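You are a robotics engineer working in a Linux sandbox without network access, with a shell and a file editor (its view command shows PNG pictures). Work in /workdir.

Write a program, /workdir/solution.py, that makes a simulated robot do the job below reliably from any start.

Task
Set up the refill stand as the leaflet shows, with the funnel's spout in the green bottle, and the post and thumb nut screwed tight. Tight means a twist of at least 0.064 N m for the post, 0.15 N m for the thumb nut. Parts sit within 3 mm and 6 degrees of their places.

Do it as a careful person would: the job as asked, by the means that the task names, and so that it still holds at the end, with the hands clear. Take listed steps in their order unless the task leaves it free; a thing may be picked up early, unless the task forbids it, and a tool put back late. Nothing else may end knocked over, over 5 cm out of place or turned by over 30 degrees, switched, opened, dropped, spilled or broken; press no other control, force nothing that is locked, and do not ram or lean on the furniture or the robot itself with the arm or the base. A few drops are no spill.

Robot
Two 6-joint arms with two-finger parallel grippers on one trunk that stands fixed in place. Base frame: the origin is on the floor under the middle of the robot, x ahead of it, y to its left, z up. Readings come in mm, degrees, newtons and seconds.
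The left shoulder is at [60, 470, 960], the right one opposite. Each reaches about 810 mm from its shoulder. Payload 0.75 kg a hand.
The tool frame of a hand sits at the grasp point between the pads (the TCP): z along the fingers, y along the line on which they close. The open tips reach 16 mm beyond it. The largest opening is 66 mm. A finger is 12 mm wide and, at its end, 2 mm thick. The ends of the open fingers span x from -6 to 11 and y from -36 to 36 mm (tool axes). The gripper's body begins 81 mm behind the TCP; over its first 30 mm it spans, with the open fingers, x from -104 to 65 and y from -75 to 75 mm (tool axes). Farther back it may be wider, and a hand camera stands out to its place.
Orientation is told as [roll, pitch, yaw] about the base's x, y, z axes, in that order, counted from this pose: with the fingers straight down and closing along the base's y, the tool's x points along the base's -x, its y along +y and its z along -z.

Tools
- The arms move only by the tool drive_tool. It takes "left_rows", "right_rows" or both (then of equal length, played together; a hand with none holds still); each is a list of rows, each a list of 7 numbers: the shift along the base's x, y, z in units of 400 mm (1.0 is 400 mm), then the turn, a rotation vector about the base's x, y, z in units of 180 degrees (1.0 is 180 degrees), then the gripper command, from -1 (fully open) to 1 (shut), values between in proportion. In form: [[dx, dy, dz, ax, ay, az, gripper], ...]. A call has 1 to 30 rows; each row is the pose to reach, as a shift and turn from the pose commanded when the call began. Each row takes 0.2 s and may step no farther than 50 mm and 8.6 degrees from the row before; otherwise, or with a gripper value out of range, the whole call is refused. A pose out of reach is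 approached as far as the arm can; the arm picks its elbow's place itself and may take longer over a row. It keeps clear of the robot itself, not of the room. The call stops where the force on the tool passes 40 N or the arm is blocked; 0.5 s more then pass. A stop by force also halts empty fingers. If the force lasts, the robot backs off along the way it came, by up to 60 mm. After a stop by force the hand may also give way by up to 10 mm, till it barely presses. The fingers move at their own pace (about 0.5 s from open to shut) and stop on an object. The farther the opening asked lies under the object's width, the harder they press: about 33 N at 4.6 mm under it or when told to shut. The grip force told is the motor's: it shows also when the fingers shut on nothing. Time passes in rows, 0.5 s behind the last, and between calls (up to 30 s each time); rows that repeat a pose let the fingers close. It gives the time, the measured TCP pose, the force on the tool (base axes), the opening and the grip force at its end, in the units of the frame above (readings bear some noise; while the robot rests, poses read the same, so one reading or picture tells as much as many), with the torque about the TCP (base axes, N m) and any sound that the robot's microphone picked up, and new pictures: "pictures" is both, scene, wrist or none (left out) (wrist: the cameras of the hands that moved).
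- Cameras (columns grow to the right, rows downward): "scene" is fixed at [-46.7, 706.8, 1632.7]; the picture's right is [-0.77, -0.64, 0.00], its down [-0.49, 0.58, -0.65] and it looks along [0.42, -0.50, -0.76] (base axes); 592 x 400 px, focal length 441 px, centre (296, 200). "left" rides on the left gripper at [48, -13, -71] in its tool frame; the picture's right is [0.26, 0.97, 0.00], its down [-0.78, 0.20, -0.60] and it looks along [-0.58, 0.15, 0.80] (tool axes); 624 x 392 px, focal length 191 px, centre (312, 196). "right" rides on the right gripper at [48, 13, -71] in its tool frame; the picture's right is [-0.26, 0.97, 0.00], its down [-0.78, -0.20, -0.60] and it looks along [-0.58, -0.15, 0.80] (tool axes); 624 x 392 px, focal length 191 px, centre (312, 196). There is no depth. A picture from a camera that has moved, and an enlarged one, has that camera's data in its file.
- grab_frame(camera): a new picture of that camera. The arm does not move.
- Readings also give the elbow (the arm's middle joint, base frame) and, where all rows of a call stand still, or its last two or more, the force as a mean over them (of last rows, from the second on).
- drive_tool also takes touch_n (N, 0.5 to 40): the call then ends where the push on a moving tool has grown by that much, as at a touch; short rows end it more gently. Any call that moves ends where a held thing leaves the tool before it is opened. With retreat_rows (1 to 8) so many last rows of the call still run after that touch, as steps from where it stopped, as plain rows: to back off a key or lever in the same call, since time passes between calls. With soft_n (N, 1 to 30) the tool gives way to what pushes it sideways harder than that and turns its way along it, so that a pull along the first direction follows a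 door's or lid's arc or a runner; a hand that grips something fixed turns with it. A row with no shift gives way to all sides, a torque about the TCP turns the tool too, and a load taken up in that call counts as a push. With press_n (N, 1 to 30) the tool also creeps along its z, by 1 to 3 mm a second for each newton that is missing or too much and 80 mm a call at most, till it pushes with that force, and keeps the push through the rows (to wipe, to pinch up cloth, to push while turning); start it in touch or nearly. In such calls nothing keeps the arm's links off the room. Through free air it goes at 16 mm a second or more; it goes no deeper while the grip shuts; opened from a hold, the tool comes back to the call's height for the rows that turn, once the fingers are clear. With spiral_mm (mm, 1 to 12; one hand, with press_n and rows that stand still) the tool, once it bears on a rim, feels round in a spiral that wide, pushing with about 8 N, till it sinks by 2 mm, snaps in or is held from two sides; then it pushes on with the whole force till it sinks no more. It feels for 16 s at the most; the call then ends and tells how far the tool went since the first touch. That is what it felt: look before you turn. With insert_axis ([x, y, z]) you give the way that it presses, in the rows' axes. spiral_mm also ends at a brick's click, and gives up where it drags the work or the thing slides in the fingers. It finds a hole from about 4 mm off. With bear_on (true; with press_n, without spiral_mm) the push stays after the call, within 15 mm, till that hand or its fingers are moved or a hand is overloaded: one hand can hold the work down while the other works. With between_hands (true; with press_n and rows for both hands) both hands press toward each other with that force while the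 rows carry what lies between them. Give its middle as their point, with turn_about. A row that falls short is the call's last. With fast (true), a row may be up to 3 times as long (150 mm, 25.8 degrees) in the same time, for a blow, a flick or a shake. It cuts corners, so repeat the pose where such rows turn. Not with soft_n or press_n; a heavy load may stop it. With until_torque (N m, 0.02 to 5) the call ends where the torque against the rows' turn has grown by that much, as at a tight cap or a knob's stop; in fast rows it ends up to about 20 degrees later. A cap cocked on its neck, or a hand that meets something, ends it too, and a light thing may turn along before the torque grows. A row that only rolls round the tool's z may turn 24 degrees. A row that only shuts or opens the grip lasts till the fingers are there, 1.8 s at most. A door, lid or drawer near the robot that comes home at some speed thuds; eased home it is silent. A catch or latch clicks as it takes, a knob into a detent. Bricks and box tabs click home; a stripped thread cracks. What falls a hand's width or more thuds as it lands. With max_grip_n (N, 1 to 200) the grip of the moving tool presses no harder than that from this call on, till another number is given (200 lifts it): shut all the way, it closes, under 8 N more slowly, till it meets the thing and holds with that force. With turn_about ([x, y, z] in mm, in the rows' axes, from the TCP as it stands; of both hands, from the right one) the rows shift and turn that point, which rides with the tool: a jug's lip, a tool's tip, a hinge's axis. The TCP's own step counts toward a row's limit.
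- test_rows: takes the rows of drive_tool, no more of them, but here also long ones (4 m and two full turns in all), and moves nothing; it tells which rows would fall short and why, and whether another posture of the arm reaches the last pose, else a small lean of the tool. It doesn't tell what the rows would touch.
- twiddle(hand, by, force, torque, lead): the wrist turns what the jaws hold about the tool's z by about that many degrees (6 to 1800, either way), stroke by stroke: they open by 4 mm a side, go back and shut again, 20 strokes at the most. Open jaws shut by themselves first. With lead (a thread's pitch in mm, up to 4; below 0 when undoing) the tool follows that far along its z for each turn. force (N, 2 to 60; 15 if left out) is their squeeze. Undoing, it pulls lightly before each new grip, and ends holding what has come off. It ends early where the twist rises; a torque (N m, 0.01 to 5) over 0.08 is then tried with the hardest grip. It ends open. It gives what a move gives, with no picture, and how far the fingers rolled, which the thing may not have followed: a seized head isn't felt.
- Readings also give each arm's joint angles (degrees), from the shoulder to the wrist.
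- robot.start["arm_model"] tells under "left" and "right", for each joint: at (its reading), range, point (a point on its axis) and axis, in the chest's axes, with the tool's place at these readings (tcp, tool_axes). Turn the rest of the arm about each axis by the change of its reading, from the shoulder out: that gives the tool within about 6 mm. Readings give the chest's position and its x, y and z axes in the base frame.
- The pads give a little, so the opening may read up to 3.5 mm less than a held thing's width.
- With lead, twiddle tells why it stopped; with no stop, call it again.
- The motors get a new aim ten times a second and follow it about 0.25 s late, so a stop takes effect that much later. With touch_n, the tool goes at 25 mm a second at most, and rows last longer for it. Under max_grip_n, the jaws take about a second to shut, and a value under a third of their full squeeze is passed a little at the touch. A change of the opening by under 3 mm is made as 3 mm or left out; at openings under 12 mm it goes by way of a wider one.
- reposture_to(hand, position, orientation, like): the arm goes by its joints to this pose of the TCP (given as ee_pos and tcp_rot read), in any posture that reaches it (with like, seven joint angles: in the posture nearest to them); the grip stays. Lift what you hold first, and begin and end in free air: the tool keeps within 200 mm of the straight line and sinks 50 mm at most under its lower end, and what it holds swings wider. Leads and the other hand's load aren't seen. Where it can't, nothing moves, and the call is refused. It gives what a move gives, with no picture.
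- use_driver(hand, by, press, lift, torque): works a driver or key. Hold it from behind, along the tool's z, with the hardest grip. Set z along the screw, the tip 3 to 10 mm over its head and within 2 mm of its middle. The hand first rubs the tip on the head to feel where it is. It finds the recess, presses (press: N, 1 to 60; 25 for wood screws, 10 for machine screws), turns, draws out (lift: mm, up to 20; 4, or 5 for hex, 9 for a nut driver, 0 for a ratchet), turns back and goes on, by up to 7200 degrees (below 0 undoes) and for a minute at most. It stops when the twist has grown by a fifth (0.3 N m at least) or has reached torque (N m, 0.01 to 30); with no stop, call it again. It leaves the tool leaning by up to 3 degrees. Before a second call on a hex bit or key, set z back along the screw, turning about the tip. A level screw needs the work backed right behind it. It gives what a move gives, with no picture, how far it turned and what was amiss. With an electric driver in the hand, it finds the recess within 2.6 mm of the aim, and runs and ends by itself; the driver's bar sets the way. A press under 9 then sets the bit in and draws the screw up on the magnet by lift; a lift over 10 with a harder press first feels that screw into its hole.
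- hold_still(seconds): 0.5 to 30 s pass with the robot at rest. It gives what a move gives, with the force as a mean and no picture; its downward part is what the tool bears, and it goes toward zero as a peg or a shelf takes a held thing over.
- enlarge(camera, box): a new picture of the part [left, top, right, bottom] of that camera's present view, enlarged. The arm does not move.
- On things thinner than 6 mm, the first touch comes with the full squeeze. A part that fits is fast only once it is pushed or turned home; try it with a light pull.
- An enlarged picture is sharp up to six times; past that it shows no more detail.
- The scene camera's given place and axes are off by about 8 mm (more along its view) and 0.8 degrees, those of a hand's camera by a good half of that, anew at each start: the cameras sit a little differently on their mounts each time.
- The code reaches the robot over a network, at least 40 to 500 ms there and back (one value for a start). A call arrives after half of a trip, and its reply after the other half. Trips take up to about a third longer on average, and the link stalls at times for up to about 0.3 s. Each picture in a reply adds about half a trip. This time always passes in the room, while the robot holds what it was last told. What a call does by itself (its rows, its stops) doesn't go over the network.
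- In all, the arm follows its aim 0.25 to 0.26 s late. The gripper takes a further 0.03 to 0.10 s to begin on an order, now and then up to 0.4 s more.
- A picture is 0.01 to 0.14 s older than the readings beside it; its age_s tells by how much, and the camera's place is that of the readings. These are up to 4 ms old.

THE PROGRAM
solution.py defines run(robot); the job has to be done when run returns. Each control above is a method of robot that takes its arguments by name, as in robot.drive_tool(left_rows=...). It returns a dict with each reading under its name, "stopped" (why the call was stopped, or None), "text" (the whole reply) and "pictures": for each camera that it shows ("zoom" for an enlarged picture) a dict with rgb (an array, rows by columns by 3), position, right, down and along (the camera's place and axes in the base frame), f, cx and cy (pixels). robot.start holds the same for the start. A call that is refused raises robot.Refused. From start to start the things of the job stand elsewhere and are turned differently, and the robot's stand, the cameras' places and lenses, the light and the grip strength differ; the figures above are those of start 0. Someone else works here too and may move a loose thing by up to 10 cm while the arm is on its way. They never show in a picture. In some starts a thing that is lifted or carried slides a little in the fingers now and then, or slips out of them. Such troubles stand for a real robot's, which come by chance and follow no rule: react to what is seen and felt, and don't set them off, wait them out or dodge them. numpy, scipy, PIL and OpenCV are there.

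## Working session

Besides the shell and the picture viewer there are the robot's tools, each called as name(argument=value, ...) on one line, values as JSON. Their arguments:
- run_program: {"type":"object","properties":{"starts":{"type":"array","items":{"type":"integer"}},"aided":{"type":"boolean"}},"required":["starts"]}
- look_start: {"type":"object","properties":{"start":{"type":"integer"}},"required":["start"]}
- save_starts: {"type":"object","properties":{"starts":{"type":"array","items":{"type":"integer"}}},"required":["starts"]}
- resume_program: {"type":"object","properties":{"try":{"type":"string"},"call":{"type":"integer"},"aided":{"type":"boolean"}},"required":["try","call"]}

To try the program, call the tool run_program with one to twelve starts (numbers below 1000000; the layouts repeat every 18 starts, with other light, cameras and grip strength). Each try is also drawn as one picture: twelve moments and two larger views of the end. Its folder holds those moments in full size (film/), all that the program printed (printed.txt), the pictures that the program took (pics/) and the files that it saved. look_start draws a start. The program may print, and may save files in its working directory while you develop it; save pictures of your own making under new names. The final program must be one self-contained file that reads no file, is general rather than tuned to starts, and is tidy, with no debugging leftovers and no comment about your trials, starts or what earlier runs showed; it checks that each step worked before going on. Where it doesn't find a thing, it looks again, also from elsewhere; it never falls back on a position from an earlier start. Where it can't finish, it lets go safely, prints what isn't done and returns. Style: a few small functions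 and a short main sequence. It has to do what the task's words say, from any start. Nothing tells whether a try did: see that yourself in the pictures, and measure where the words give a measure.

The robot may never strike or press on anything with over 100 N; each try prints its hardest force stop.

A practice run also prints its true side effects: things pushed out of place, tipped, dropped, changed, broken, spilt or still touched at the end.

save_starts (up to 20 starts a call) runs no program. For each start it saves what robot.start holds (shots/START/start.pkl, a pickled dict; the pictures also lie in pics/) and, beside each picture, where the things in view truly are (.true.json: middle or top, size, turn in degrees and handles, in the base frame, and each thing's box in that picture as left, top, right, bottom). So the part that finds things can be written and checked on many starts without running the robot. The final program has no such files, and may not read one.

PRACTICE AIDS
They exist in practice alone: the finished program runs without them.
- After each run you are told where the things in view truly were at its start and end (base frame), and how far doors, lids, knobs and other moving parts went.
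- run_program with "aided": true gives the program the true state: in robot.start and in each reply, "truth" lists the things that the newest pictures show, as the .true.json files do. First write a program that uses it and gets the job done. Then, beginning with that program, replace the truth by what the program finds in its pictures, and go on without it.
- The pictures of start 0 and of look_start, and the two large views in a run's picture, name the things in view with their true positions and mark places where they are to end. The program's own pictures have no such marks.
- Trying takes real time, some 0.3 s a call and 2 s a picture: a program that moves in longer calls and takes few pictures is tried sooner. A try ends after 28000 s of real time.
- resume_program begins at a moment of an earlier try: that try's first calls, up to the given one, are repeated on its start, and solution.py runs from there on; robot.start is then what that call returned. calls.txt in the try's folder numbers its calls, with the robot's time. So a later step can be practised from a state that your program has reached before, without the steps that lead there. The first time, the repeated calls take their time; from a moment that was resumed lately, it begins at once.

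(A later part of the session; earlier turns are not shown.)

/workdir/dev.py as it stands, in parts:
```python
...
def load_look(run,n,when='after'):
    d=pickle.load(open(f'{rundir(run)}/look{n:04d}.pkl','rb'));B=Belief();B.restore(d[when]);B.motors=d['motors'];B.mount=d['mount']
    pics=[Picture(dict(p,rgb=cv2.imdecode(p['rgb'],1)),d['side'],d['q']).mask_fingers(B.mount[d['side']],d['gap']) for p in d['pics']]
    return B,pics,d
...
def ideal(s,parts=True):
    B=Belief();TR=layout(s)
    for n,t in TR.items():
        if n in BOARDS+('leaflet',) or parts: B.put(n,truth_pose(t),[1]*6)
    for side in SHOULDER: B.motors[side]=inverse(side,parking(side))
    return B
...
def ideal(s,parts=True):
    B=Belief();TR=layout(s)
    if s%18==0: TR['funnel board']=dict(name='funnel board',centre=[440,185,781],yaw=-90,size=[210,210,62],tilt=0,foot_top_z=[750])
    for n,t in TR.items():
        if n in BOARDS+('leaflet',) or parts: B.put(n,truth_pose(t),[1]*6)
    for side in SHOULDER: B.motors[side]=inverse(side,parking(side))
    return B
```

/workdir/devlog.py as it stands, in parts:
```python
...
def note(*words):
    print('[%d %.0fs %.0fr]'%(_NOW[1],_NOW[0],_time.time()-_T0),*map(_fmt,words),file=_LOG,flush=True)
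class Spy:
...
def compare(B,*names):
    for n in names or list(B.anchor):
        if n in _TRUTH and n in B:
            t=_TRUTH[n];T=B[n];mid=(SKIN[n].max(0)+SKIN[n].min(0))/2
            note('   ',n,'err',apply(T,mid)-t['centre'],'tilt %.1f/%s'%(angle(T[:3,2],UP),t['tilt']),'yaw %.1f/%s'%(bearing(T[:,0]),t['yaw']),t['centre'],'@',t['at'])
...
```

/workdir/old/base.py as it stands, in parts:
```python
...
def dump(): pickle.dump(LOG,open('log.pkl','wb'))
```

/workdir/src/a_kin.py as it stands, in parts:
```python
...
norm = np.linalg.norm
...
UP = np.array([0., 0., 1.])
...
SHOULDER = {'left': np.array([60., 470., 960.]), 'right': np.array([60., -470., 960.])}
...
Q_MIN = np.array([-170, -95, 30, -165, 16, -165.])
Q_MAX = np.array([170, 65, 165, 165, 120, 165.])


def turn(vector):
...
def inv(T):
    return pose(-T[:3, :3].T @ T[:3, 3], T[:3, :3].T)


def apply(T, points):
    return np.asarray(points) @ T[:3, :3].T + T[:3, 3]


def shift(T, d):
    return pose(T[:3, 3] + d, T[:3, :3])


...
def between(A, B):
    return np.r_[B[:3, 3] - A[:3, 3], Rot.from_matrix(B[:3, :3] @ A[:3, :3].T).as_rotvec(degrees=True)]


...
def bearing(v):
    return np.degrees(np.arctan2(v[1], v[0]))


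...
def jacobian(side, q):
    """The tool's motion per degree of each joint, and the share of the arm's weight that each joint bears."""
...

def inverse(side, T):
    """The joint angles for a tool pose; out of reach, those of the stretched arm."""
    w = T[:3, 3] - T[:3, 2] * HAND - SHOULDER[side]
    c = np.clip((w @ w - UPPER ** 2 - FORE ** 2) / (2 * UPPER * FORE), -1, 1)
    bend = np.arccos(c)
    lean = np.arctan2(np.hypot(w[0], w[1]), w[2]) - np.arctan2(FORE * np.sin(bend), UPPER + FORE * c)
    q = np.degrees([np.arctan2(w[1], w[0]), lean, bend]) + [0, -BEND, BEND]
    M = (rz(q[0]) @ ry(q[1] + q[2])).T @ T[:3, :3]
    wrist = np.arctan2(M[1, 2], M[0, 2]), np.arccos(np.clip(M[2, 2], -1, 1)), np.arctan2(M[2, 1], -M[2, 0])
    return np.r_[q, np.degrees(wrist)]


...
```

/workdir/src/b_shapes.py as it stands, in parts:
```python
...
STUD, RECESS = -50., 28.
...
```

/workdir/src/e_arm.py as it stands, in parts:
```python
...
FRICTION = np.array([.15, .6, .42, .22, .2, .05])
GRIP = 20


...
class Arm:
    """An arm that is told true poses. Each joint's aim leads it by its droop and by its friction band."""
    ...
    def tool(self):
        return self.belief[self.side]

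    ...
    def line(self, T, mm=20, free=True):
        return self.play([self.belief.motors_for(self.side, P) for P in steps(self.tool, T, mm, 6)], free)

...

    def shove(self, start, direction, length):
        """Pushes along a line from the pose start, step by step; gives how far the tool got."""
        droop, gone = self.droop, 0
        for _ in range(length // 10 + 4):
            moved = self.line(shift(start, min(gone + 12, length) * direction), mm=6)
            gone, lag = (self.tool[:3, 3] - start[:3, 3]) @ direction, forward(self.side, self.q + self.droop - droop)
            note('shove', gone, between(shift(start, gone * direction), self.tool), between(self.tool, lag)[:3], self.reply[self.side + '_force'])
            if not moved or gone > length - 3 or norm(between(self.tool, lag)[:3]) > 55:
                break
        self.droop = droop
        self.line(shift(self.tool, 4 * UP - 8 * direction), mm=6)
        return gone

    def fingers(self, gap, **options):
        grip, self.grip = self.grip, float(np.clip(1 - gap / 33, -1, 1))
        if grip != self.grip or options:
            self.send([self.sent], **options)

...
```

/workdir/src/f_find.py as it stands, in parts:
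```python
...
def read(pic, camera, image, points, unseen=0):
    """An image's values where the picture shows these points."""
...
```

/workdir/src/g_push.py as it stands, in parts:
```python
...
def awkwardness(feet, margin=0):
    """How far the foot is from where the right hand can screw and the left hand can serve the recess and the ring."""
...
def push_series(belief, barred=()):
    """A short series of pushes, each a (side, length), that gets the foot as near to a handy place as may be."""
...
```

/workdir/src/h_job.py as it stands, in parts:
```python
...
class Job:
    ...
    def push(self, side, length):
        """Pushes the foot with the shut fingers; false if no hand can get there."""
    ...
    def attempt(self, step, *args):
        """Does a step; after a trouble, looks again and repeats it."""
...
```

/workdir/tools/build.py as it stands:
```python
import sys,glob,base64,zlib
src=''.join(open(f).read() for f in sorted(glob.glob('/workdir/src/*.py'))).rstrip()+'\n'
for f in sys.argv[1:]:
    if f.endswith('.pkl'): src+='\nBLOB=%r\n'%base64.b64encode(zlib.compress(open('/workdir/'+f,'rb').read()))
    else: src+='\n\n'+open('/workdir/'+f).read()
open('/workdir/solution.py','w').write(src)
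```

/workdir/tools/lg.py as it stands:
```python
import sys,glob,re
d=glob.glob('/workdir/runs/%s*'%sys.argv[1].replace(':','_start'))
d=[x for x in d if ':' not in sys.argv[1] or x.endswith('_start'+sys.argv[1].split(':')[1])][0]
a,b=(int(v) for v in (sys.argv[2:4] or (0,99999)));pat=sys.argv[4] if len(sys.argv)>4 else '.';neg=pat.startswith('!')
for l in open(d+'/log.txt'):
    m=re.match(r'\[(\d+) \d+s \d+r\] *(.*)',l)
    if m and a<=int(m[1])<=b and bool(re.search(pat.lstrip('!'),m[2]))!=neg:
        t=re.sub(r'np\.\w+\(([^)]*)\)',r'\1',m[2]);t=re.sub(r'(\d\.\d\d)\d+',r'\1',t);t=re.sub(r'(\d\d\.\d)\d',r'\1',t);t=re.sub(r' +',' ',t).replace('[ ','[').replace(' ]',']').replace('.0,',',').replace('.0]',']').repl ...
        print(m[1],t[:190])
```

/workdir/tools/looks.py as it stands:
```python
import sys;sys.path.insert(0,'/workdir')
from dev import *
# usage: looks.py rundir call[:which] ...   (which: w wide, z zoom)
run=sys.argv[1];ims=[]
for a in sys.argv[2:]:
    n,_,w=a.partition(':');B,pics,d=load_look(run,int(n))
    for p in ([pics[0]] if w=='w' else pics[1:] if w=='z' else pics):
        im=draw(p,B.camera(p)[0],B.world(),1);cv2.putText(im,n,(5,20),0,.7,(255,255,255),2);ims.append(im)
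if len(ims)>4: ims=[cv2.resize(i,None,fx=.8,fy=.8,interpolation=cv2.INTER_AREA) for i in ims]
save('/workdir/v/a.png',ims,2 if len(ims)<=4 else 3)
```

```bash
cd /workdir && python3 tools/lg.py 021:16 0 9999 'STEP|TROUBLE|STOPPED|SOUND|sits|plan|aside|find|hint|CHECK|err|twist|in hand' | cut -c1-170 | head -150
```

```text
0 STEP survey
14 find funnel board [0.58 0.52 0.49 0.45] 0.73
27 find post board [0.66 0.65 0.64 0.63] 0.81
27 find foot [0.64 0.61 0.6 0.54] 0.72
27 find leaflet [0.68 0.67 0.67 0.65] 0.83
27 find cup [0.79 0.71 0.4 0.29] 0.80
27 find bottle [0.56 0.54 0.51 0.49] 0.72
27 find strainer [0.8 0.79 0.48 0.39] 0.81
27 hint funnel 0.23
27 find funnel [0.8 0.35 0.34 0.34] 0.84
27 find lid [0.48 0.48 0.42 0.41] 0.64
27 hint post 0.64
27 find sleeve [0.75 0.75 0.68 0.51] 0.85
27 find ring arm [0.8 0.72 0.69 0.62] 0.80
27 find thumb nut [0.79 0.26 0.24 0.23] 0.83
27 funnel board err [-0.85 2.82 -0.13] tilt 0.5/0 yaw -89.7/-90.0 [350, 175, 781] @ 27
27 post board err [-1.13 2.21 1.03] tilt 0.1/0 yaw -89.4/-89.0 [352, -279, 775] @ 27
27 foot err [-1.4 2.92 -0.38] tilt 0.1/0 yaw 16.9/17.0 [378, -69, 765] @ 27
27 cup err [-1.89 2.72 -0.68] tilt 7.9/9 yaw 6.3/8.0 [331, 291, 766] @ 27
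27 bottle err [-2.03 3.5 0.51] tilt 73.1/74 yaw -96.3/-165.0 [421, 15, 780] @ 27
27 strainer err [-1.33 2.76 -0.39] tilt 7.9/10 yaw -7.2/-109.0 [295, 59, 765] @ 27
27 funnel err [-1.08 2.61 -0.04] tilt 0.9/0 yaw -1.3/-2.0 [271, 170, 798] @ 27
27 lid err [-2.47 2.29 -2.17] tilt 1.5/0 yaw 1.0/71.0 [423, 258, 770] @ 27
27 post err [-0.63 1.53 -0.64] tilt 1.2/0 yaw -89.4/-89.0 [416, -233, 839] @ 27
27 sleeve err [-0.21 1.61 -0.16] tilt 0.1/0 yaw -1.9/-89.0 [417, -333, 815] @ 27
27 ring arm err [-0.06 1.56 0.13] tilt 0.2/0 yaw -90.2/-91.0 [352, -247, 771] @ 27
27 thumb nut err [-0.44 1.8 -0.18] tilt 0.2/0 yaw -13.8/-27.0 [341, -342, 763] @ 27
28 CHECKPOINT survey 28
28 STEP place_foot
28 aside [366. 175. 756.] (12.1, 'right')
45 in hand [60.6 -0.33 41.6] [-0.87 0. -0.5] 37.0
325 foot err [-1.19 2.17 -0.28] tilt 0.4/0 yaw 37.6/37.0 [376, -57, 765] @ 325
326 CHECKPOINT place_foot 326
326 STEP mount post
326 sits post [-24.6 -164.7 -17] 0.55 -125.3
326 plan post (5.64, 'right') 0.00
344 in hand [5.44 1.09 139.9] [-0.02 -0.01 -1.] 11.2
369 sits post [0.23 0. -0.31] 0.52 5.13
369 post err [-0.48 3.29 -1.51] tilt 0.1/0 yaw 42.7/47.0 [336, -88, 853] @ 369
369 foot err [-1.13 2.57 -0.83] tilt 0.4/0 yaw 37.5/37.0 [376, -57, 765] @ 369
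370 CHECKPOINT mount post 370
370 STEP screw post
439 twist [0.15]
444 sits post [-0.23 0.02 0.12] 0.32 0.00
444 post err [-0.99 3.38 -1.16] tilt 0.2/0 yaw 37.9/43.0 [335, -90, 849] @ 444
444 foot err [-1.52 3.03 -1.13] tilt 0.3/0 yaw 38.0/38.0 [375, -59, 765] @ 444
445 CHECKPOINT screw post 445
445 STEP mount sleeve
445 sits sleeve [-84.9 -243.9 -9.94] 0.25 -40.9
445 plan sleeve (5.56, 'right') 0.00
463 in hand [3. -0.14 113.6] [-0. 0. -1.] 20.7
518 sits sleeve [-1.62 1.2 1.5] 0.81 34.0
518 sleeve err [-0.44 1.84 0.17] tilt 0.5/0 yaw 72.0/-19.0 [333, -89, 825] @ 518
518 foot err [2.54 1.52 -1.02] tilt 0.4/0 yaw 38.0/40.0 [371, -58, 765] @ 518
519 CHECKPOINT mount sleeve 519
519 STEP mount cup
519 sits cup [149.5 302.5 -3.21] 9.20 -34.2
519 plan cup (19.4, 'left') 20.0
543 in hand [10.0 0.16 24] [-0.35 -0.01 -0.94] 57.0
544 STOPPED drive_tool stopped in row 6 (left hand): the held thing left the tool; the commanded pose is now the measured one
544 SOUND heard: thud
544 TROUBLE ('the left arm was stopped',)
544 cup err [2.59 -34.3 149.2] tilt 11.6/0 yaw -4.8/17.0 [332, 310, 762] @ 544
545 CHECKPOINT trouble 545
560 find foot [0.43 0.42 0.42 0.42] 0.66
560 hint cup 0.24
560 find cup [0.79 0.79 0.79 0.71] 0.80
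560 sits cup [180.7 306.4 -13.6] 2.03 -33.5
560 plan cup (19.4, 'left') 20.0
576 in hand [9.52 0.16 24.2] [-0.34 -0. -0.94] 56.8
596 sits cup [-0.41 0.19 0.4] 0.32 164.9
596 cup err [-1.5 4.27 0.67] tilt 0.3/0 yaw -154.6/-145.0 [392, -41, 772] @ 596
596 foot err [-1.41 3.22 -0.08] tilt 0.5/0 yaw 40.4/40.0 [371, -58, 765] @ 596
597 CHECKPOINT mount cup 597
597 STEP mount bottle
597 sits bottle [-70.6 -201.2 -9.46] 0.28 -126.2
597 plan bottle (7.35, 'left') 20.0
615 in hand [25.9 0.08 71] [-0.35 0. -0.94] 37.0
636 sits bottle [0.1 0.81 -0.77] 0.70 -109.8
636 bottle err [-2.16 1.7 -0.35] tilt 0.5/0 yaw 95.6/54.0 [393, -41, 810] @ 636
636 foot err [-1.49 1.9 -0.46] tilt 0.6/0 yaw 40.5/40.0 [371, -58, 765] @ 636
637 CHECKPOINT mount bottle 637
637 STEP mount ring arm
637 sits ring arm [-57.7 -99.6 -125.8] 1.45 -130.7
637 plan ring arm (5.53, 'right') 0.00
655 STOPPED drive_tool stopped in row 5 (right hand): the held thing left the tool; the commanded pose is now the measured one
655 TROUBLE ('the right arm was stopped',)
655 ring arm err [2.3 0.54 28.5] tilt 1.1/0 yaw -90.6/-88.0 [350, -246, 771] @ 655
656 CHECKPOINT trouble 656
671 hint ring arm 0
671 find ring arm [0.88 0.71 0.66 0.63] 0.81
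671 sits ring arm [-61.3 -97.1 -126.3] 0.76 -128.5
671 plan ring arm (5.53, 'right') 0.00
687 in hand [3.77 0.13 27.7] [-0. -0. -1.] 26.4
716 sits ring arm [-0.77 1.34 1.72] 1.57 0.62
716 ring arm err [-1.4 2.97 1.37] tilt 1.3/2 yaw 41.0/41.0 [365, -62, 898] @ 716
716 foot err [-1.35 2.98 -0.18] tilt 0.5/0 yaw 40.3/40.0 [371, -58, 765] @ 716
717 CHECKPOINT mount ring arm 717
717 STEP mount thumb nut
717 sits thumb nut [-156.1 -199.0 -162.6] 0.65 -54.4
717 plan thumb nut (9.78, 'right') 0.00
734 in hand [0.98 -0.05 19] [0.02 -0.01 -1.] 26.6
735 STOPPED drive_tool stopped in row 5 (right hand): the held thing left the tool; the commanded pose is now the measured one
735 TROUBLE ('the right arm was stopped',)
735 thumb nut err [-4.52 -1.54 183.9] tilt 1.3/0 yaw -12.4/-26.0 [355, -334, 763] @ 735
736 CHECKPOINT trouble 736
751 sits thumb nut [-138.0 -202.1 -164.8] 7.00 -41.2
751 plan thumb nut (19, 'right') 10.0
768 in hand [2.25 -0.16 16.6] [0.12 0.02 -0.99] 27.1
789 sits thumb nut [-0.59 1.36 1.11] 1.02 -104.0
789 thumb nut err [-1.27 2.41 0.8] tilt 0.7/0 yaw -63.7/-80.0 [332, -90, 928] @ 789
789 foot err [-1.44 2.86 -0.15] tilt 0.4/0 yaw 40.4/40.0 [371, -58, 765] @ 789
790 CHECKPOINT mount thumb nut 790
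790 STEP screw thumb nut
958 twist [0.23 0.2 0.34]
969 sits thumb nut [-0.41 0.96 1.] 1.05 -0.48
969 thumb nut err [-1.54 1.68 0.69] tilt 0.8/0 yaw 43.0/-159.0 [328, -93, 921] @ 969
969 foot err [-0.79 2.23 -0.13] tilt 0.3/0 yaw 43.4/43.0 [364, -59, 765] @ 969
970 CHECKPOINT screw thumb nut 970
970 STEP mount funnel
970 sits funnel [55.3 235.0 -89.3] 0.45 -46.5
970 plan funnel (16.5, 'left') 20.0
987 in hand [28.3 0.6 81.1] [-0.33 -0.01 -0.94] 57.0
1017 sits funnel [-0.3 -0.49 -0.51] 0.47 -9.25
1017 funnel err [-2.42 2.66 0.99] tilt 0.0/0 yaw 32.9/40.0 [387, -42, 886] @ 1017
1017 foot err [-0.66 2.07 -0.25] tilt 0.4/0 yaw 43.4/43.0 [364, -59, 765] @ 1017
1018 CHECKPOINT mount funnel 1018
1018 STEP mount strainer
1018 sits strainer [-21.2 136.0 -164.1] 10.3 -37.1
1018 plan strainer (15.5, 'right') 0.00
1038 in hand [-8.53 -2.93 39.8] [-0.19 -0.05 -0.98] 56.1
1054 TROUBLE ('the strainer is not where it was', 'strainer')
1054 strainer err [14.3 -0.89 -10.2] tilt 3.8/7 yaw -131.6/127.0 [368, -34, 939] @ 1054
1055 CHECKPOINT trouble 1055
1078 sits strainer [-3.89 7.2 1.53] 9.56 -159.2
1078 TROUBLE ('the strainer does not sit right', 'strainer')
1078 foot err [-1.93 2.01 -0.51] tilt 0.4/0 yaw 43.5/43.0 [365, -59, 765] @ 1078
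1079 CHECKPOINT trouble 1079
1091 hint strainer 0.41
1091 find strainer [0.32 0.3 0.25 0.24] 0.50
1100 hint strainer 0.22
1100 find strainer [0.37 0.37 0.36 0.34] 0.50
1110 hint strainer 0.40
1110 find strainer [0.39 0.32 0.25 0.25] 0.50
1110 TROUBLE ('the strainer is not found',)
1110 foot err [-1.89 2. -0.5] tilt 0.4/0 yaw 43.5/43.0 [365, -59, 765] @ 1110
1111 CHECKPOINT trouble 1111
1122 hint strainer 0
1122 find strainer [] 0.50
1131 hint strainer 0.41
```

```bash
cd /workdir && cat dev.py; ls runs | tail; df -h . | tail -1; du -sh runs
```

```text
import pickle,sys,json,glob,time
for _f in sorted(glob.glob('/workdir/src/*.py')): exec(compile(open(_f).read(),_f,'exec'))
np.set_printoptions(precision=2,suppress=True,linewidth=170)
SH={'stand foot':'foot','spacer sleeve':'sleeve','ring arm':'ring arm','bottle cup':'cup','refill bottle':'bottle','funnel lid':'lid','thumb nut':'thumb nut','post board':'post board','funnel board':'funnel board','funnel':'funnel','post':'post','strainer':'strainer','refill stand leaflet':'leaflet'}
def truth_pose(t):
    if 'leaflet' in t['name']:
        R=rz(t['yaw']+90);return pose(np.r_[t['centre'][:2],750]+R@[-94,0,0],R@ry(29))
    R=rz(t['yaw']);off=np.array([43.5 if t['name']=='ring arm' else 0,0,t['size'][2]/2])
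    p=np.array(t['centre'])-R@off
    if not t['tilt']: p[2]=t['foot_top_z'][0]
    return pose(p,R)
def draw(pic,cam,world,sc=2,names=None):
    im=cv2.resize(pic.rgb,None,fx=sc,fy=sc,interpolation=cv2.INTER_CUBIC)
    for n in names or world:
        e,_=visible_edges(pic,cam,n,world)
        for uv,o in zip(pic.pixels(apply(inv(cam)@world[n],e[:,:3])),e[:,9]):
            cv2.circle(im,tuple(((uv+.5)*sc*16-8).round().astype(int).tolist()),10,(255,0,255) if o else (0,255,255),-1,cv2.LINE_AA,4)
    return im
def save(path,ims,cols=2):
    h=max(i.shape[0] for i in ims);w=max(i.shape[1] for i in ims)
    M=np.zeros((h*((len(ims)+cols-1)//cols),w*cols,3),np.uint8)
    for k,i in enumerate(ims): M[k//cols*h:k//cols*h+i.shape[0],k%cols*w:k%cols*w+i.shape[1]]=i
    cv2.imwrite(path,M[...,::-1])
def loadpic(f):
    d=json.load(open(f[:-4]+'.json'));d['rgb']=cv2.imread(f)[...,::-1].copy();return Picture(d)
SURVEY=(18,20,22,23,24,26,29,31,33,34)
def survey_log(s): return pickle.load(open(f'/workdir/runs/013_start{s}/log.pkl','rb'))
def layout(s):
    TR={}
    for f in glob.glob(f'/workdir/shots/{s%18}/pics/*.true.json'):
        d=json.load(open(f));d=d if isinstance(d,list) else d.get('things') or list(d.values())[0]
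        for t in d:
            if t['name'] in SH and 'size' in t: TR[SH[t['name']]]=t
    return TR
def rundir(run): return glob.glob(f'/workdir/runs/{run}*')[0]
def load_look(run,n,when='after'):
    d=pickle.load(open(f'{rundir(run)}/look{n:04d}.pkl','rb'));B=Belief();B.restore(d[when]);B.motors=d['motors'];B.mount=d['mount']
    pics=[Picture(dict(p,rgb=cv2.imdecode(p['rgb'],1)),d['side'],d['q']).mask_fingers(B.mount[d['side']],d['gap']) for p in d['pics']]
    return B,pics,d
def load_views(f):
    d=pickle.load(open(f,'rb'))
    return d,[Picture(dict(p,rgb=cv2.imdecode(p['rgb'],1)),d['side'],p['q']).mask_fingers(d['mount'][d['side']],d['gap']) for p in d['pics']]
def ideal(s,parts=True):
    B=Belief();TR=layout(s)
    for n,t in TR.items():
        if n in BOARDS+('leaflet',) or parts: B.put(n,truth_pose(t),[1]*6)
    for side in SHOULDER: B.motors[side]=inverse(side,parking(side))
    return B
def seat_of(B,name):
    mate,x,z,_=SEATS[name];return B[mate]@pose([x,0,z])
def ideal(s,parts=True):
    B=Belief();TR=layout(s)
    if s%18==0: TR['funnel board']=dict(name='funnel board',centre=[440,185,781],yaw=-90,size=[210,210,62],tilt=0,foot_top_z=[750])
    for n,t in TR.items():
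        if n in BOARDS+('leaflet',) or parts: B.put(n,truth_pose(t),[1]*6)
    for side in SHOULDER: B.motors[side]=inverse(side,parking(side))
    return B
015_start3
016_start3
017_start3
018_start3
019_start3
020_start3
021_start0
021_start1
021_start13
021_start16
/dev/vda        252G  3.4G   78G   5% /
2.0G	runs
```

```bash
cd /workdir && python3 tools/lg.py 021:16 1018 1080 | cut -c1-200; ls runs/021_start16/look10[3-7]*
```

```text
1018 CHECKPOINT mount funnel 1018
1018 STEP mount strainer
1018 sits strainer [-21.2 136.0 -164.1] 10.3 -37.1
1018 plan strainer (15.5, 'right') 0.00
1024 look right {funnelB:.79 strainer:.79}
1029 look right {funnelB:.75 strainer:.80}
1038 look right {funnelB:.82 strainer:.41}
1038 again strainer 0.55
1038 in hand [-8.53 -2.93 39.8] [-0.19 -0.05 -0.98] 56.1
1038 place 7.96
1042 look right {funnelB:.74 postB:.80 bottle:.83 strainer:.51 funnel:.52 lid:.56 sleeve:.85 thumbnut:.76 foot:.83 cup:.83 ringarm:.82}
1042 again strainer 0.45
1046 look right {funnelB:.74 postB:.80 bottle:.84 strainer:.50 funnel:.37 lid:.61 sleeve:.84 thumbnut:.77 foot:.85 cup:.82 ringarm:.82}
1046 again strainer 0.45
1049 lined up 0.32 [0.22 0.06 12.4] 0.55
1050 down [-1.21 4.26 0.64] [-0.1, 1.7, 9.1]
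1051 down [-0.09 5.31 -1.08] [-1.4, 1.6, 13]
1054 look right {funnelB:.73 postB:.80 bottle:.67 strainer:.45 funnel:.10 lid:.56 sleeve:.84 thumbnut:.81 foot:.74 cup:.82 ringarm:.54}
1054 again strainer 0.47
1054 TROUBLE ('the strainer is not where it was', 'strainer')
1054 strainer err [14.3 -0.89 -10.2] tilt 3.8/7 yaw -131.6/127.0 [368, -34, 939] @ 1054
1055 CHECKPOINT trouble 1055
1061 look right {funnelB:.74 postB:.80 bottle:.77 strainer:.47 funnel:.22 lid:.63 sleeve:.85 thumbnut:.79 foot:.77 cup:.84 ringarm:.71}
1061 again strainer 0.48
1065 look right {funnelB:.71 postB:.80 bottle:.78 strainer:.48 funnel:.16 lid:.54 sleeve:.85 thumbnut:.79 foot:.81 cup:.83 ringarm:.80}
1065 again strainer 0.45
1067 lined up 0.39 [-0. -0.06 13.9] 2.44
1068 down [1.47 4.22 0.58] [0.9, 3.2, 9.1]
1069 down [0.98 5.56 0.34] [0.6, 4.8, 6.5]
1072 look right {funnelB:.72 postB:.79 bottle:.61 strainer:.51 funnel:.13 lid:.47 sleeve:.84 thumbnut:.83 foot:.76 cup:.82 ringarm:.55}
1072 again strainer 0.48
1072 seen [0.13 6.69 1.47] 3.77
1078 look right {funnelB:.75 postB:.79 bottle:.78 strainer:.45 funnel:.56 lid:.60 sleeve:.84 thumbnut:.76 foot:.73 cup:.84 ringarm:.66}
1078 again strainer 0.46
1078 sits strainer [-3.89 7.2 1.53] 9.56 -159.2
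1078 TROUBLE ('the strainer does not sit right', 'strainer')
1078 foot err [-1.93 2.01 -0.51] tilt 0.4/0 yaw 43.5/43.0 [365, -59, 765] @ 1078
1079 CHECKPOINT trouble 1079
runs/021_start16/look1038.pkl
runs/021_start16/look1042.pkl
runs/021_start16/look1046.pkl
runs/021_start16/look1054.pkl
runs/021_start16/look1061.pkl
runs/021_start16/look1065.pkl
runs/021_start16/look1072.pkl
runs/021_start16/look1078.pkl
```

```bash
cd /workdir && python3 tools/lg.py 021:0 0 9999 'STEP mount lid' ; python3 tools/lg.py 021:0 0 9999 'lid' | cut -c1-160 | tail -40 | grep -v look
```

```text
1260 STEP mount lid
1412 again lid 0.60
1418 sits lid [0.58 0.8 -3.63] 1.99 4.44
1418 TROUBLE ('the lid does not sit right', 'lid')
1432 review lid {funnelB:.78 postB:.82 cup:.84 bottle:.75 strainer:.79 funnel:.71 post:.64 sleeve:.81 ringarm:.76 foot:.69 thumbnut:.71 lid:.71}
1432 sits lid [0.53 0.84 -3.59] 2.06 4.49
1432 plan lid (15.8, 'right') 20.0
1475 sits lid [1.16 0.64 -3.84] 2.13 3.22
1475 TROUBLE ('the lid does not sit right', 'lid')
1489 review lid {funnelB:.79 postB:.82 cup:.84 bottle:.74 strainer:.78 funnel:.69 post:.65 sleeve:.81 ringarm:.77 foot:.72 thumbnut:.69 lid:.71}
1489 sits lid [1.06 0.65 -3.77] 2.13 3.36
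1489 plan lid (15.8, 'right') 20.0
1531 sits lid [0.23 0.8 -3.19] 2.14 4.98
1531 TROUBLE ('the lid does not sit right', 'lid')
1545 review lid {funnelB:.78 postB:.82 cup:.84 bottle:.75 strainer:.78 funnel:.72 post:.68 sleeve:.82 ringarm:.79 foot:.73 thumbnut:.70 lid:.69}
1545 sits lid [0.18 0.81 -3.23] 2.18 3.55
1545 plan lid (15.8, 'right') 20.0
1588 sits lid [0.44 0.22 -3.65] 2.09 2.35
1588 TROUBLE ('the lid does not sit right', 'lid')
```

```bash
cd /workdir && python3 tools/looks.py 021_start16 1029:z 1038:z 1046:z 1054:z
```

```text
(no output)
```

View /workdir/v/a.png

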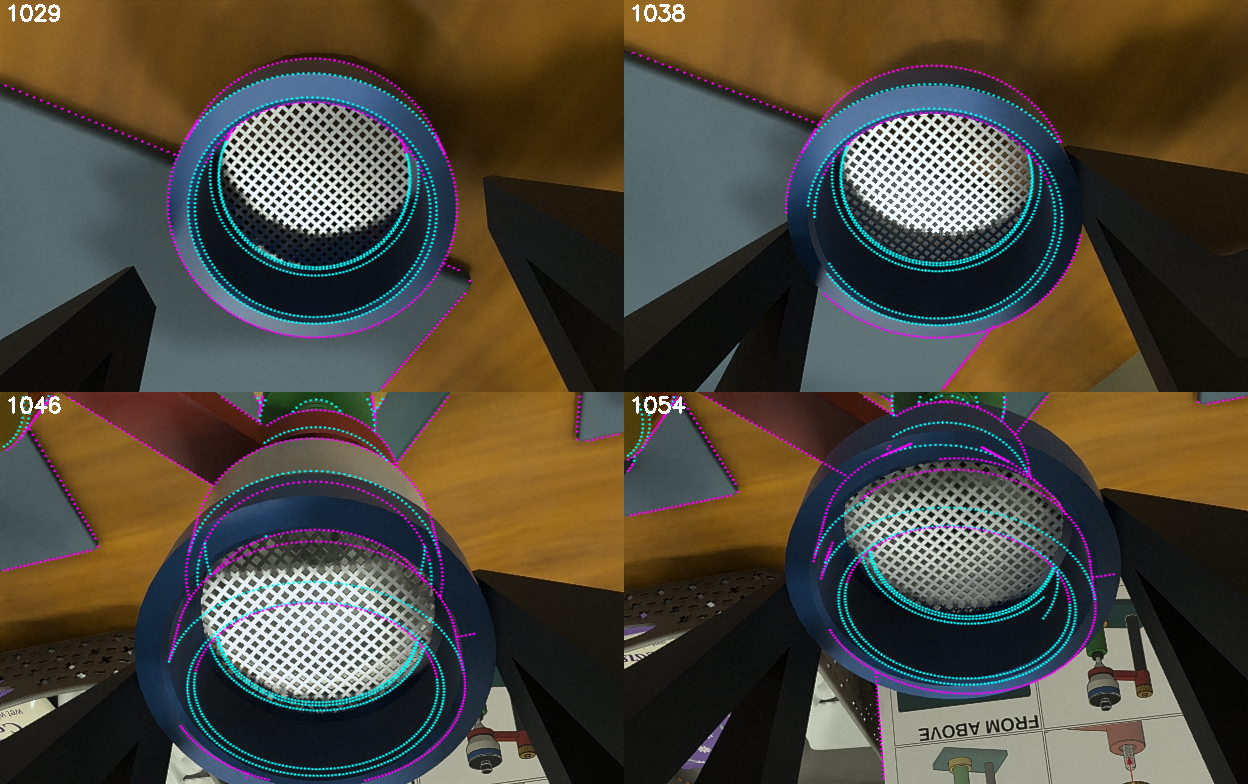

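```bash
cd /workdir && sed -n 1026,1044p runs/021_start16/calls.txt | cut -c1-260; python3 - <<'E'
from dev import *
for n in (1029,1038,1042,1046):
  for w in ('before','after'):
    B,pics,d=load_look('021_start16',n,w)
    T=inv(B['right'])@B['strainer']
    print(n,w,B['right'][:3,3],B['strainer'][:3,3],T[:3,3],T[:3,2],d['truth']['strainer']['centre'],d['truth']['strainer']['tilt'],d['truth']['strainer']['at'])
E
```

```text
1026 1311.0 s drive_tool
1027 1312.2 s hold_still
1028 1312.4 s grab_frame
1029 1312.6 s enlarge
1030 1314.4 s drive_tool
1031 1315.5 s drive_tool
1032 1316.6 s drive_tool
1033 1317.8 s drive_tool
1034 1319.0 s hold_still
1035 1320.7 s drive_tool
1036 1321.8 s hold_still
1037 1322.0 s grab_frame
1038 1322.2 s enlarge
1039 1328.7 s drive_tool
1040 1329.9 s hold_still
1041 1330.0 s grab_frame
1042 1330.2 s enlarge
1043 1332.7 s drive_tool
1044 1333.9 s hold_still
1029 before [292.12  56.58 802.02] [292.85  63.42 754.64] [ 1.88  0.94 47.83] [ 0.   -0.01 -1.  ] [295.0, 59.0, 765.0] 10 1029
1029 after [291.95  56.64 802.3 ] [292.87  63.44 754.63] [ 2.13  0.78 48.11] [-0.   -0.01 -1.  ] [295.0, 59.0, 765.0] 10 1029
1038 before [290.87  57.15 802.74] [292.16  59.69 776.92] [ 2.27 -0.13 25.87] [-0.  0. -1.] [294.0, 55.0, 787.0] 9 1038
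1038 after [290.38  57.33 802.53] [291.64  59.9  776.72] [ 2.27 -0.13 25.87] [-0.  0. -1.] [294.0, 55.0, 787.0] 9 1038
1042 before [366.16 -36.35 991.59] [382.77 -40.56 954.52] [-8.53 -2.93 39.83] [-0.19 -0.05 -0.98] [369.0, -40.0, 976.0] 11 1042
1042 after [365.81 -36.92 991.8 ] [381.36 -41.32 955.1 ] [-7.77 -3.19 39.21] [-0.21 -0.05 -0.98] [369.0, -40.0, 976.0] 11 1042
1046 before [370.89 -35.46 976.15] [386.75 -39.38 939.54] [-7.77 -3.19 39.21] [-0.21 -0.05 -0.98] [374.0, -39.0, 960.0] 12 1046
1046 after [371.04 -35.43 975.81] [387.09 -39.57 938.97] [-7.87 -3.4  39.48] [-0.21 -0.05 -0.98] [374.0, -39.0, 960.0] 12 1046
```

```bash
cd /workdir && cat t10.py; python3 - <<'E'
from dev import *
for s in range(18):
    B=ideal(s);F=B['foot'];st=apply(F,[STUD,0,0])
    print(s,F[:2,3].round(),round(bearing(F[:,0])),'stud R %.0f L %.0f'%tuple(norm(st[:2]-SHOULDER[k][:2]) for k in('right','left')),'pb',B['post board'][:2,3].round(),'fb',B['funnel board'][:2,3].round(),'awk %.0f'%awkwardness(F))
E
```

```text
from dev import *
rng=np.random.default_rng(0)
for s in range(18):
    B=ideal(s);t=time.time();out=[];g0=foot_gaps(B['foot'],shadow(B,GRIPS)).min()
    for k in range(14):
        ser=push_series(B)
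        if k==0: first=(len(ser),round(time.time()-t,1))
        if not ser: break
        i,L=ser[0];out.append('%d:%d'%(i,L))
        B.put('foot',nudge(B['foot']@pushed(*SIDES[i],L),rng.normal(size=6)*[3,3,0,0,0,2]),[1]*6)
    f=B['foot'];print(s,round(g0),first,*out,'end',apply(f,[STUD,0,0])[:2].round(),round(bearing(f[:,0]))%360,'awk',awkwardness(f,0).round(),'gap',foot_gaps(f,shadow(B,BOARDS)).min().round(),foot_gaps(f,shadow(B,GRIPS)).min().round())
0 [476. -77.] -34 stud R 563 L 640 pb [ 458. -330.] fb [440. 185.] awk 169
1 [484. -81.] 158 stud R 599 L 739 pb [ 461. -324.] fb [437. 155.] awk 69
2 [392. -19.] -180 stud R 591 L 621 pb [ 413. -223.] fb [377. 273.] awk 61
3 [296. -90.] 168 stud R 467 L 638 pb [ 292. -317.] fb [280. 171.] awk 0
4 [462. -84.] 41 stud R 507 L 691 pb [ 435. -307.] fb [404. 189.] awk 0
5 [ 398. -156.] 98 stud R 435 L 758 pb [ 366. -384.] fb [354.  76.] awk 0
6 [364. -51.] 91 stud R 479 L 647 pb [ 348. -299.] fb [323. 177.] awk 0
7 [491. -38.] 31 stud R 562 L 660 pb [ 492. -274.] fb [485. 231.] awk 41
8 [ 362. -122.] 131 stud R 456 L 713 pb [ 340. -379.] fb [327. 149.] awk 0
9 [442.   4.] 23 stud R 565 L 590 pb [ 410. -220.] fb [385. 223.] awk 56
10 [343. -21.] 15 stud R 495 L 556 pb [ 353. -280.] fb [313. 267.] awk 33
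11 [ 392. -102.] 153 stud R 511 L 704 pb [ 343. -385.] fb [320. 126.] awk 0
12 [ 434. -105.] -158 stud R 569 L 697 pb [ 426. -338.] fb [425. 175.] awk 62
13 [ 477. -136.] -70 stud R 552 L 687 pb [ 441. -354.] fb [452. 121.] awk 255
14 [426. -72.] -89 stud R 578 L 613 pb [ 337. -338.] fb [347. 162.] awk 174
15 [389.  40.] 19 stud R 568 L 528 pb [ 348. -228.] fb [359. 264.] awk 65
16 [378. -69.] 17 stud R 471 L 616 pb [ 352. -279.] fb [350. 175.] awk 30
17 [436. -14.] -23 stud R 579 L 570 pb [ 392. -247.] fb [382. 225.] awk 139
```

```bash
cd /workdir && python3 tools/lg.py 021:0 28 140 'shove|pushed|seen' | cut -c1-150 | head -50
```

```text
41 shove 4.82 [1.2 -0.83 0.25 0.12 0.15 1.02] [-6.05 0.59 -1.57] [-4.1, 7.2, 2.2]
42 shove 4.98 [2.03 -1.4 0.57 0.63 -0.04 0.85] [-14.7 -7.68 -2.16] [-3.7, 10.7, 3.9]
43 shove 5.03 [2.38 -1.65 0.72 0.42 -0.08 0.68] [-24.0 -15.6 -2.91] [-2.6, 12.3, 12]
44 shove 4.97 [2.45 -1.69 0.73 0.3 -0.14 0.74] [-33.9 -22.8 -4.32] [-2.1, 14.7, 15.8]
45 shove 5.48 [2.84 -1.96 0.87 -0.03 -0.22 0.93] [-43.5 -30.3 -5.05] [-3.5, 21.6, 13.1]
46 shove 6.67 [3.01 -2.08 1.38 -0.31 -0.19 1.3] [-53.2 -36.2 -6.45] [0.1, 20.3, 10.4]
48 pushed 1 65 -2.33 [482.4 -81.1 749.5] -34.5
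51 seen [482.1 -82.8 749.5] -34.0
64 shove 8.21 [-1.7 1.15 -2.42 0.63 -0.27 0.28] [-4.92 -3.53 -0.64] [7.8, 10.7, -1.8]
65 shove 19.3 [-2.71 1.84 2.19 0.27 -0.03 -0.09] [-2.85 -6.29 -2.62] [7.3, 11.8, -1.2]
66 shove 28.5 [-3.58 2.44 4.48 0.52 -0.21 0.15] [-1.16 -11.2 -6.88] [7.2, 11.8, -1.4]
67 shove 36.1 [-3.54 2.41 6.58 0.77 -0.68 0.55] [-0.45 -17.4 -13] [7.2, 13.5, 2.6]
68 shove 44.7 [-3.3 2.24 5.64 0.56 -0.48 0.71] [0.33 -22.7 -18.1] [6.7, 13.9, 3.3]
69 shove 53.5 [-2.89 1.97 4.62 0.62 -0.15 0.33] [0.69 -27.5 -22] [7.1, 14.5, 6.2]
70 shove 62.1 [-2.28 1.55 4.88 0.66 -0.38 0.26] [0.3 -32.0 -26.1] [5, 14.5, 6.5]
71 shove 70.6 [-1.26 0.86 4.65 0.78 -0.4 -0.07] [-1.19 -35.8 -29.9] [4.4, 15.9, 8.2]
72 shove 71.3 [-1.1 0.75 4.7 0.49 -0.52 0.08] [-1.85 -38.9 -34.1] [5, 16.3, 16.2]
74 pushed 1 65 62.3 [467.4 -123.9 749.4] -18.3
77 seen [468.2 -118.3 749.4] -13.8
87 shove 10.6 [0.08 -0.02 0.09 -0.17 -0.11 -0.1] [-3.38 2.65 -1.27] [-5.2, -3.3, 2.5]
88 shove 13.1 [2.49 -0.62 0.55 -0.87 0.58 -0.06] [-3.58 12.3 -2.01] [-12.8, -11.4, 8]
89 shove 19.7 [7.04 -1.76 1.76 0.01 -0.09 -0.22] [-9.62 19.3 -3.96] [-13.9, -14.2, 11.9]
90 shove 23.9 [9. -2.25 2.43 0.03 -0.33 -1.] [-17.1 28.9 -6.54] [-12.9, -15, 13.5]
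91 shove 26.7 [10.1 -2.55 2.94 -0.24 -0.31 -1.38] [-25.8 39.9 -9.63] [-12.5, -19, 16.5]
92 shove 30.5 [10.7 -2.69 3.18 -0.29 -0.51 -1.16] [-35.7 49.8 -12.9] [-8, -21.1, 20.2]
94 pushed 8 65 21.5 [467.6 -103.1 749.6] -8.84
97 seen [473.6 -108.2 749.6] -7.79
109 shove 9.43 [0.35 -0.05 -0.89 -0.39 0.19 0.16] [-4.28 5.94 -1.09] [-4.2, -3.4, 2.4]
110 shove 11.7 [3.7 -0.5 -0.46 -0.75 0.55 -0.51] [-6.76 15.9 -0.89] [-13.6, -12.1, 10.4]
111 shove 16.8 [7.28 -0.97 0.55 0.22 -0.3 -1.4] [-13.4 23.6 -1.63] [-11.5, -13.4, 9.4]
112 shove 19.9 [8.75 -1.16 1.2 -0.03 -0.12 -1.28] [-21.4 33.1 -3.02] [-7.7, -14.1, 9]
113 shove 23.2 [9.05 -1.2 1.44 -0.26 -0.42 -1.35] [-30.1 42.3 -4.65] [-4.8, -15.4, 10.7]
114 shove 26.6 [8.14 -1.08 1.34 0.16 -0.48 -1.] [-38.2 51.0 -6.18] [-2.6, -16.3, 9.7]
116 pushed 8 65 17.6 [471.6 -95.1 749.4] -3.34
119 seen [476.1 -98.3 749.3] -1.62
129 shove 6.48 [-3.25 0.09 -2.86 0.37 -0.26 0.6] [0.17 -6.58 0.89] [6.3, 9.1, -2.9]
130 shove 12.4 [-6.98 0.23 0.01 0.07 0.21 1.19] [6.72 -12.7 1.04] [4.5, 10.2, -2.9]
131 shove 17.8 [-7.81 0.26 1.7 0.15 0.01 0.95] [13.8 -19.7 -0.52] [-0.9, 8.8, -2.8]
132 shove 23.0 [-6.99 0.24 3.35 0.54 -0.01 0.53] [19.8 -27.0 -3.7] [-1.9, 9.8, -1.5]
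133 shove 26.5 [-6.05 0.21 4.1 0.73 -0.14 0.81] [24.6 -35.9 -7.51] [-3.2, 12.4, 2.4]
134 shove 31.7 [-4.98 0.18 4.89 0.62 -0.16 0.79] [28.2 -43.2 -12] [-2.4, 16, 5.9]
135 shove 37.1 [-3.91 0.15 5.38 0.61 -0.36 0.47] [30.5 -50.3 -16.9] [-3.8, 17.1, 7.5]
137 pushed 1 50 28.1 [481.5 -118.2 749] 5.07
140 seen [480.2 -116.2 748.9] 7.93
```

```bash
cd /workdir && cp -r src old/src_v2 && python3 - <<'E'
from tools.sub import sub
s=open('src/e_arm.py').read()
a=s.index('    def shove(');b=s.index('    def fingers(')
new='''    def shove(self, start, direction, length):
        """Pushes along a line from the pose start, step by step; gives how far the tool got."""
        droop, gone, force = self.droop, 0, 0
        while gone < length - 3 and force < 24:
            bend, soft = bending(self.side, self.q, direction)
            self.droop, goal = droop + force * bend, min(gone + 10, length + 2)
            moved = self.line(shift(start, goal * direction), mm=5, free=False)
            gone = (self.tool[:3, 3] - start[:3, 3]) @ direction
            note('shove', gone, force, soft, between(shift(start, gone * direction), self.tool), self.reply[self.side + '_force'])
            force += (goal - gone) * max(1 / soft, 0.25 * (force < 7))
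            if not moved:
                break
        self.droop = droop
        self.line(shift(self.tool, 2 * UP - 6 * direction), mm=6, free=False)
        return gone

'''
open('src/e_arm.py','w').write(s[:a]+new+s[b:])
sub('e','GRIP = 20\n','GRIP = 20\n')
sub('a','''def inverse(side, T):''','''def bending(side, q, direction):
    """For each newton pushed in this direction: how far the soft joints give, and the tool with them."""
    J = jacobian(side, q)[0][:3]
    bend = np.degrees(J.T @ (direction + 0.1 * UP)) / 1000 / STIFFNESS
    return bend, direction @ J @ bend


def inverse(side, T):''')
sub('a','''Q_MAX = np.array([170, 65, 165, 165, 120, 165.])
''','''Q_MAX = np.array([170, 65, 165, 165, 120, 165.])
STIFFNESS = np.array([.75, 4.6, 4., .18, .65, .18])  # N m a degree
''')
E
cat > exp.py <<'E'
_REC=[]
_take=Arm.take
_send=Arm.send
def _sp(self,poses,**k):
    r=_send(self,poses,**k)
    if r and poses: _REC.append((self.side,self.q.copy(),inverse(self.side,self.sent),self.reply[self.side+'_force'],self.reply[self.side+'_moment'],_NOW[1],self.slack.copy()))
    return r
Arm.send=_sp
def run(robot):
    robot=Spy(robot);J=Job(robot)
    try:
        J.attempt(J.survey)
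        for k in range(4):
            ser=push_series(J.belief)
            if not ser: break
            J.push(*ser[0]);compare(J.belief,'foot')
    except Trouble as t: note('TROUBLE',t.args)
    finally: pickle.dump(_REC,open('rec.pkl','wb'))
E
python3 tools/build.py devlog.py exp.py
```

```text
(no output)
```

run_program(starts=[0,14], aided=true)

```text
start 0: the program ran to its end; ended at 202 s after 123 calls; force stops 0; side effects: none; picture: runs/022_start0/film.png
truly, at the start (base frame, mm): stand foot middle [476.0, -77.0, 765.0], turned -34.0 degrees; spacer sleeve middle [511.0, -396.0, 815.0], turned -101.0 degrees; ring arm middle [440.0, -267.0, 771.0], turned -13.0 degrees; bottle cup middle [358.0, 284.0, 767.0], turned 124.0 degrees; refill bottle middle [444.0, 252.0, 802.0], turned 10.0 degrees; funnel middle [495.0, 86.0, 798.0], turned 38.0 degrees; strainer middle [523.0, 261.0, 766.0], turned 59.0 degrees; funnel lid middle [364.0, 83.0, 770.0], turned -75.0 degrees; post middle [531.0, -298.0, 839.0], turned -101.0 degrees; thumb nut middle [350.0, -367.0, 763.0], turned 123.0 degrees; post board middle [458.0, -330.0, 775.0], turned -101.0 degrees
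truly, at the end (base frame, mm): stand foot middle [471.0, -94.0, 765.0], turned 30.0 degrees; spacer sleeve middle [511.0, -396.0, 815.0], turned -101.0 degrees; ring arm middle [440.0, -267.0, 771.0], turned -13.0 degrees; bottle cup middle [358.0, 284.0, 767.0], turned 124.0 degrees; refill bottle middle [444.0, 252.0, 802.0], turned 10.0 degrees; funnel middle [495.0, 86.0, 798.0], turned 38.0 degrees; strainer middle [523.0, 261.0, 766.0], turned 59.0 degrees; funnel lid middle [364.0, 83.0, 770.0], turned -75.0 degrees; post middle [531.0, -298.0, 839.0], turned -101.0 degrees; thumb nut middle [350.0, -367.0, 763.0], turned 123.0 degrees; crumpled wet wipe middle [694.0, -226.0, 762.0], its own corners [[628.0, -187.0, 778.0], [660.0, -263.0, 753.0], [730.0, -280.0, 770.0], [719.0, -183.0, 753.0]], 54% lying open; post board middle [458.0, -330.0, 775.0], turned -101.0 degrees; plastic basket middle [773.0, -293.0, 788.0], turned -90.0 degrees; pack of wet wipes middle [740.0, -342.0, 759.0]; folded wet wipe middle [808.0, -220.0, 755.0], its own corners [[775.0, -182.0, 753.0], [774.0, -182.0, 753.0], [775.0, -183.0, 754.0], [776.0, -182.0, 754.0]], 27% lying open; funnel board middle [446.0, 177.0, 781.0], turned -85.0 degrees

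start 14: the program ran to its end; ended at 198 s after 132 calls; force stops 0; side effects: none; picture: runs/022_start14/film.png
truly, at the start (base frame, mm): stand foot middle [426.0, -72.0, 765.0], turned -89.0 degrees; spacer sleeve middle [398.0, -397.0, 815.0], turned -94.0 degrees; ring arm middle [327.0, -257.0, 771.0], turned 22.0 degrees; bottle cup middle [266.0, 199.0, 768.0], turned -74.0 degrees; refill bottle middle [412.0, 262.0, 802.0], turned -107.0 degrees; funnel middle [464.0, 108.0, 798.0], turned -170.0 degrees; strainer middle [372.0, 82.0, 766.0], turned 66.0 degrees; funnel lid middle [344.0, 161.0, 770.0], turned -74.0 degrees; post middle [405.0, -298.0, 839.0], turned -94.0 degrees; thumb nut middle [448.0, -320.0, 762.0], turned 169.0 degrees; funnel board middle [347.0, 162.0, 781.0], turned -74.0 degrees; post board middle [337.0, -338.0, 775.0], turned -94.0 degrees; refill stand leaflet middle [626.0, 133.0, 883.0], turned -87.0 degrees; crumpled wet wipe middle [594.0, -226.0, 762.0], its own corners [[528.0, -187.0, 778.0], [560.0, -263.0, 753.0], [630.0, -280.0, 770.0], [619.0, -183.0, 753.0]], 54% lying open
truly, at the end (base frame, mm): stand foot middle [360.0, -117.0, 765.0], turned -160.0 degrees; spacer sleeve middle [398.0, -397.0, 815.0], turned -94.0 degrees; ring arm middle [327.0, -257.0, 771.0], turned 22.0 degrees; bottle cup middle [266.0, 199.0, 768.0], turned -74.0 degrees; refill bottle middle [412.0, 262.0, 802.0], turned -107.0 degrees; funnel middle [464.0, 108.0, 798.0], turned -170.0 degrees; strainer middle [372.0, 82.0, 766.0], turned 66.0 degrees; funnel lid middle [344.0, 161.0, 770.0], turned -74.0 degrees; post middle [405.0, -298.0, 839.0], turned -94.0 degrees; thumb nut middle [448.0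, -320.0, 762.0], turned 169.0 degrees; funnel board middle [347.0, 162.0, 781.0], turned -74.0 degrees; refill stand leaflet middle [626.0, 133.0, 883.0], turned -87.0 degrees; crumpled wet wipe middle [594.0, -226.0, 762.0], its own corners [[528.0, -187.0, 778.0], [560.0, -263.0, 753.0], [630.0, -280.0, 770.0], [619.0, -183.0, 753.0]], 54% lying open; post board middle [337.0, -338.0, 775.0], turned -94.0 degrees; folded wet wipe middle [708.0, -220.0, 755.0], its own corners [[675.0, -182.0, 753.0], [674.0, -182.0, 753.0], [675.0, -183.0, 754.0], [676.0, -183.0, 754.0]], 27% lying open; plastic basket middle [673.0, -294.0, 788.0], turned -90.0 degrees
truly, parts that move: hand lotion flip lid turns from 0 (shut) to 150 (open) degrees: -0 at the start, -0 to -0 on the way, -0 at the end; elbow rub flip lid turns from 0 (shut) to 150 (open) degrees: -0 at the start, -0 to -0 on the way, -0 at the end
```

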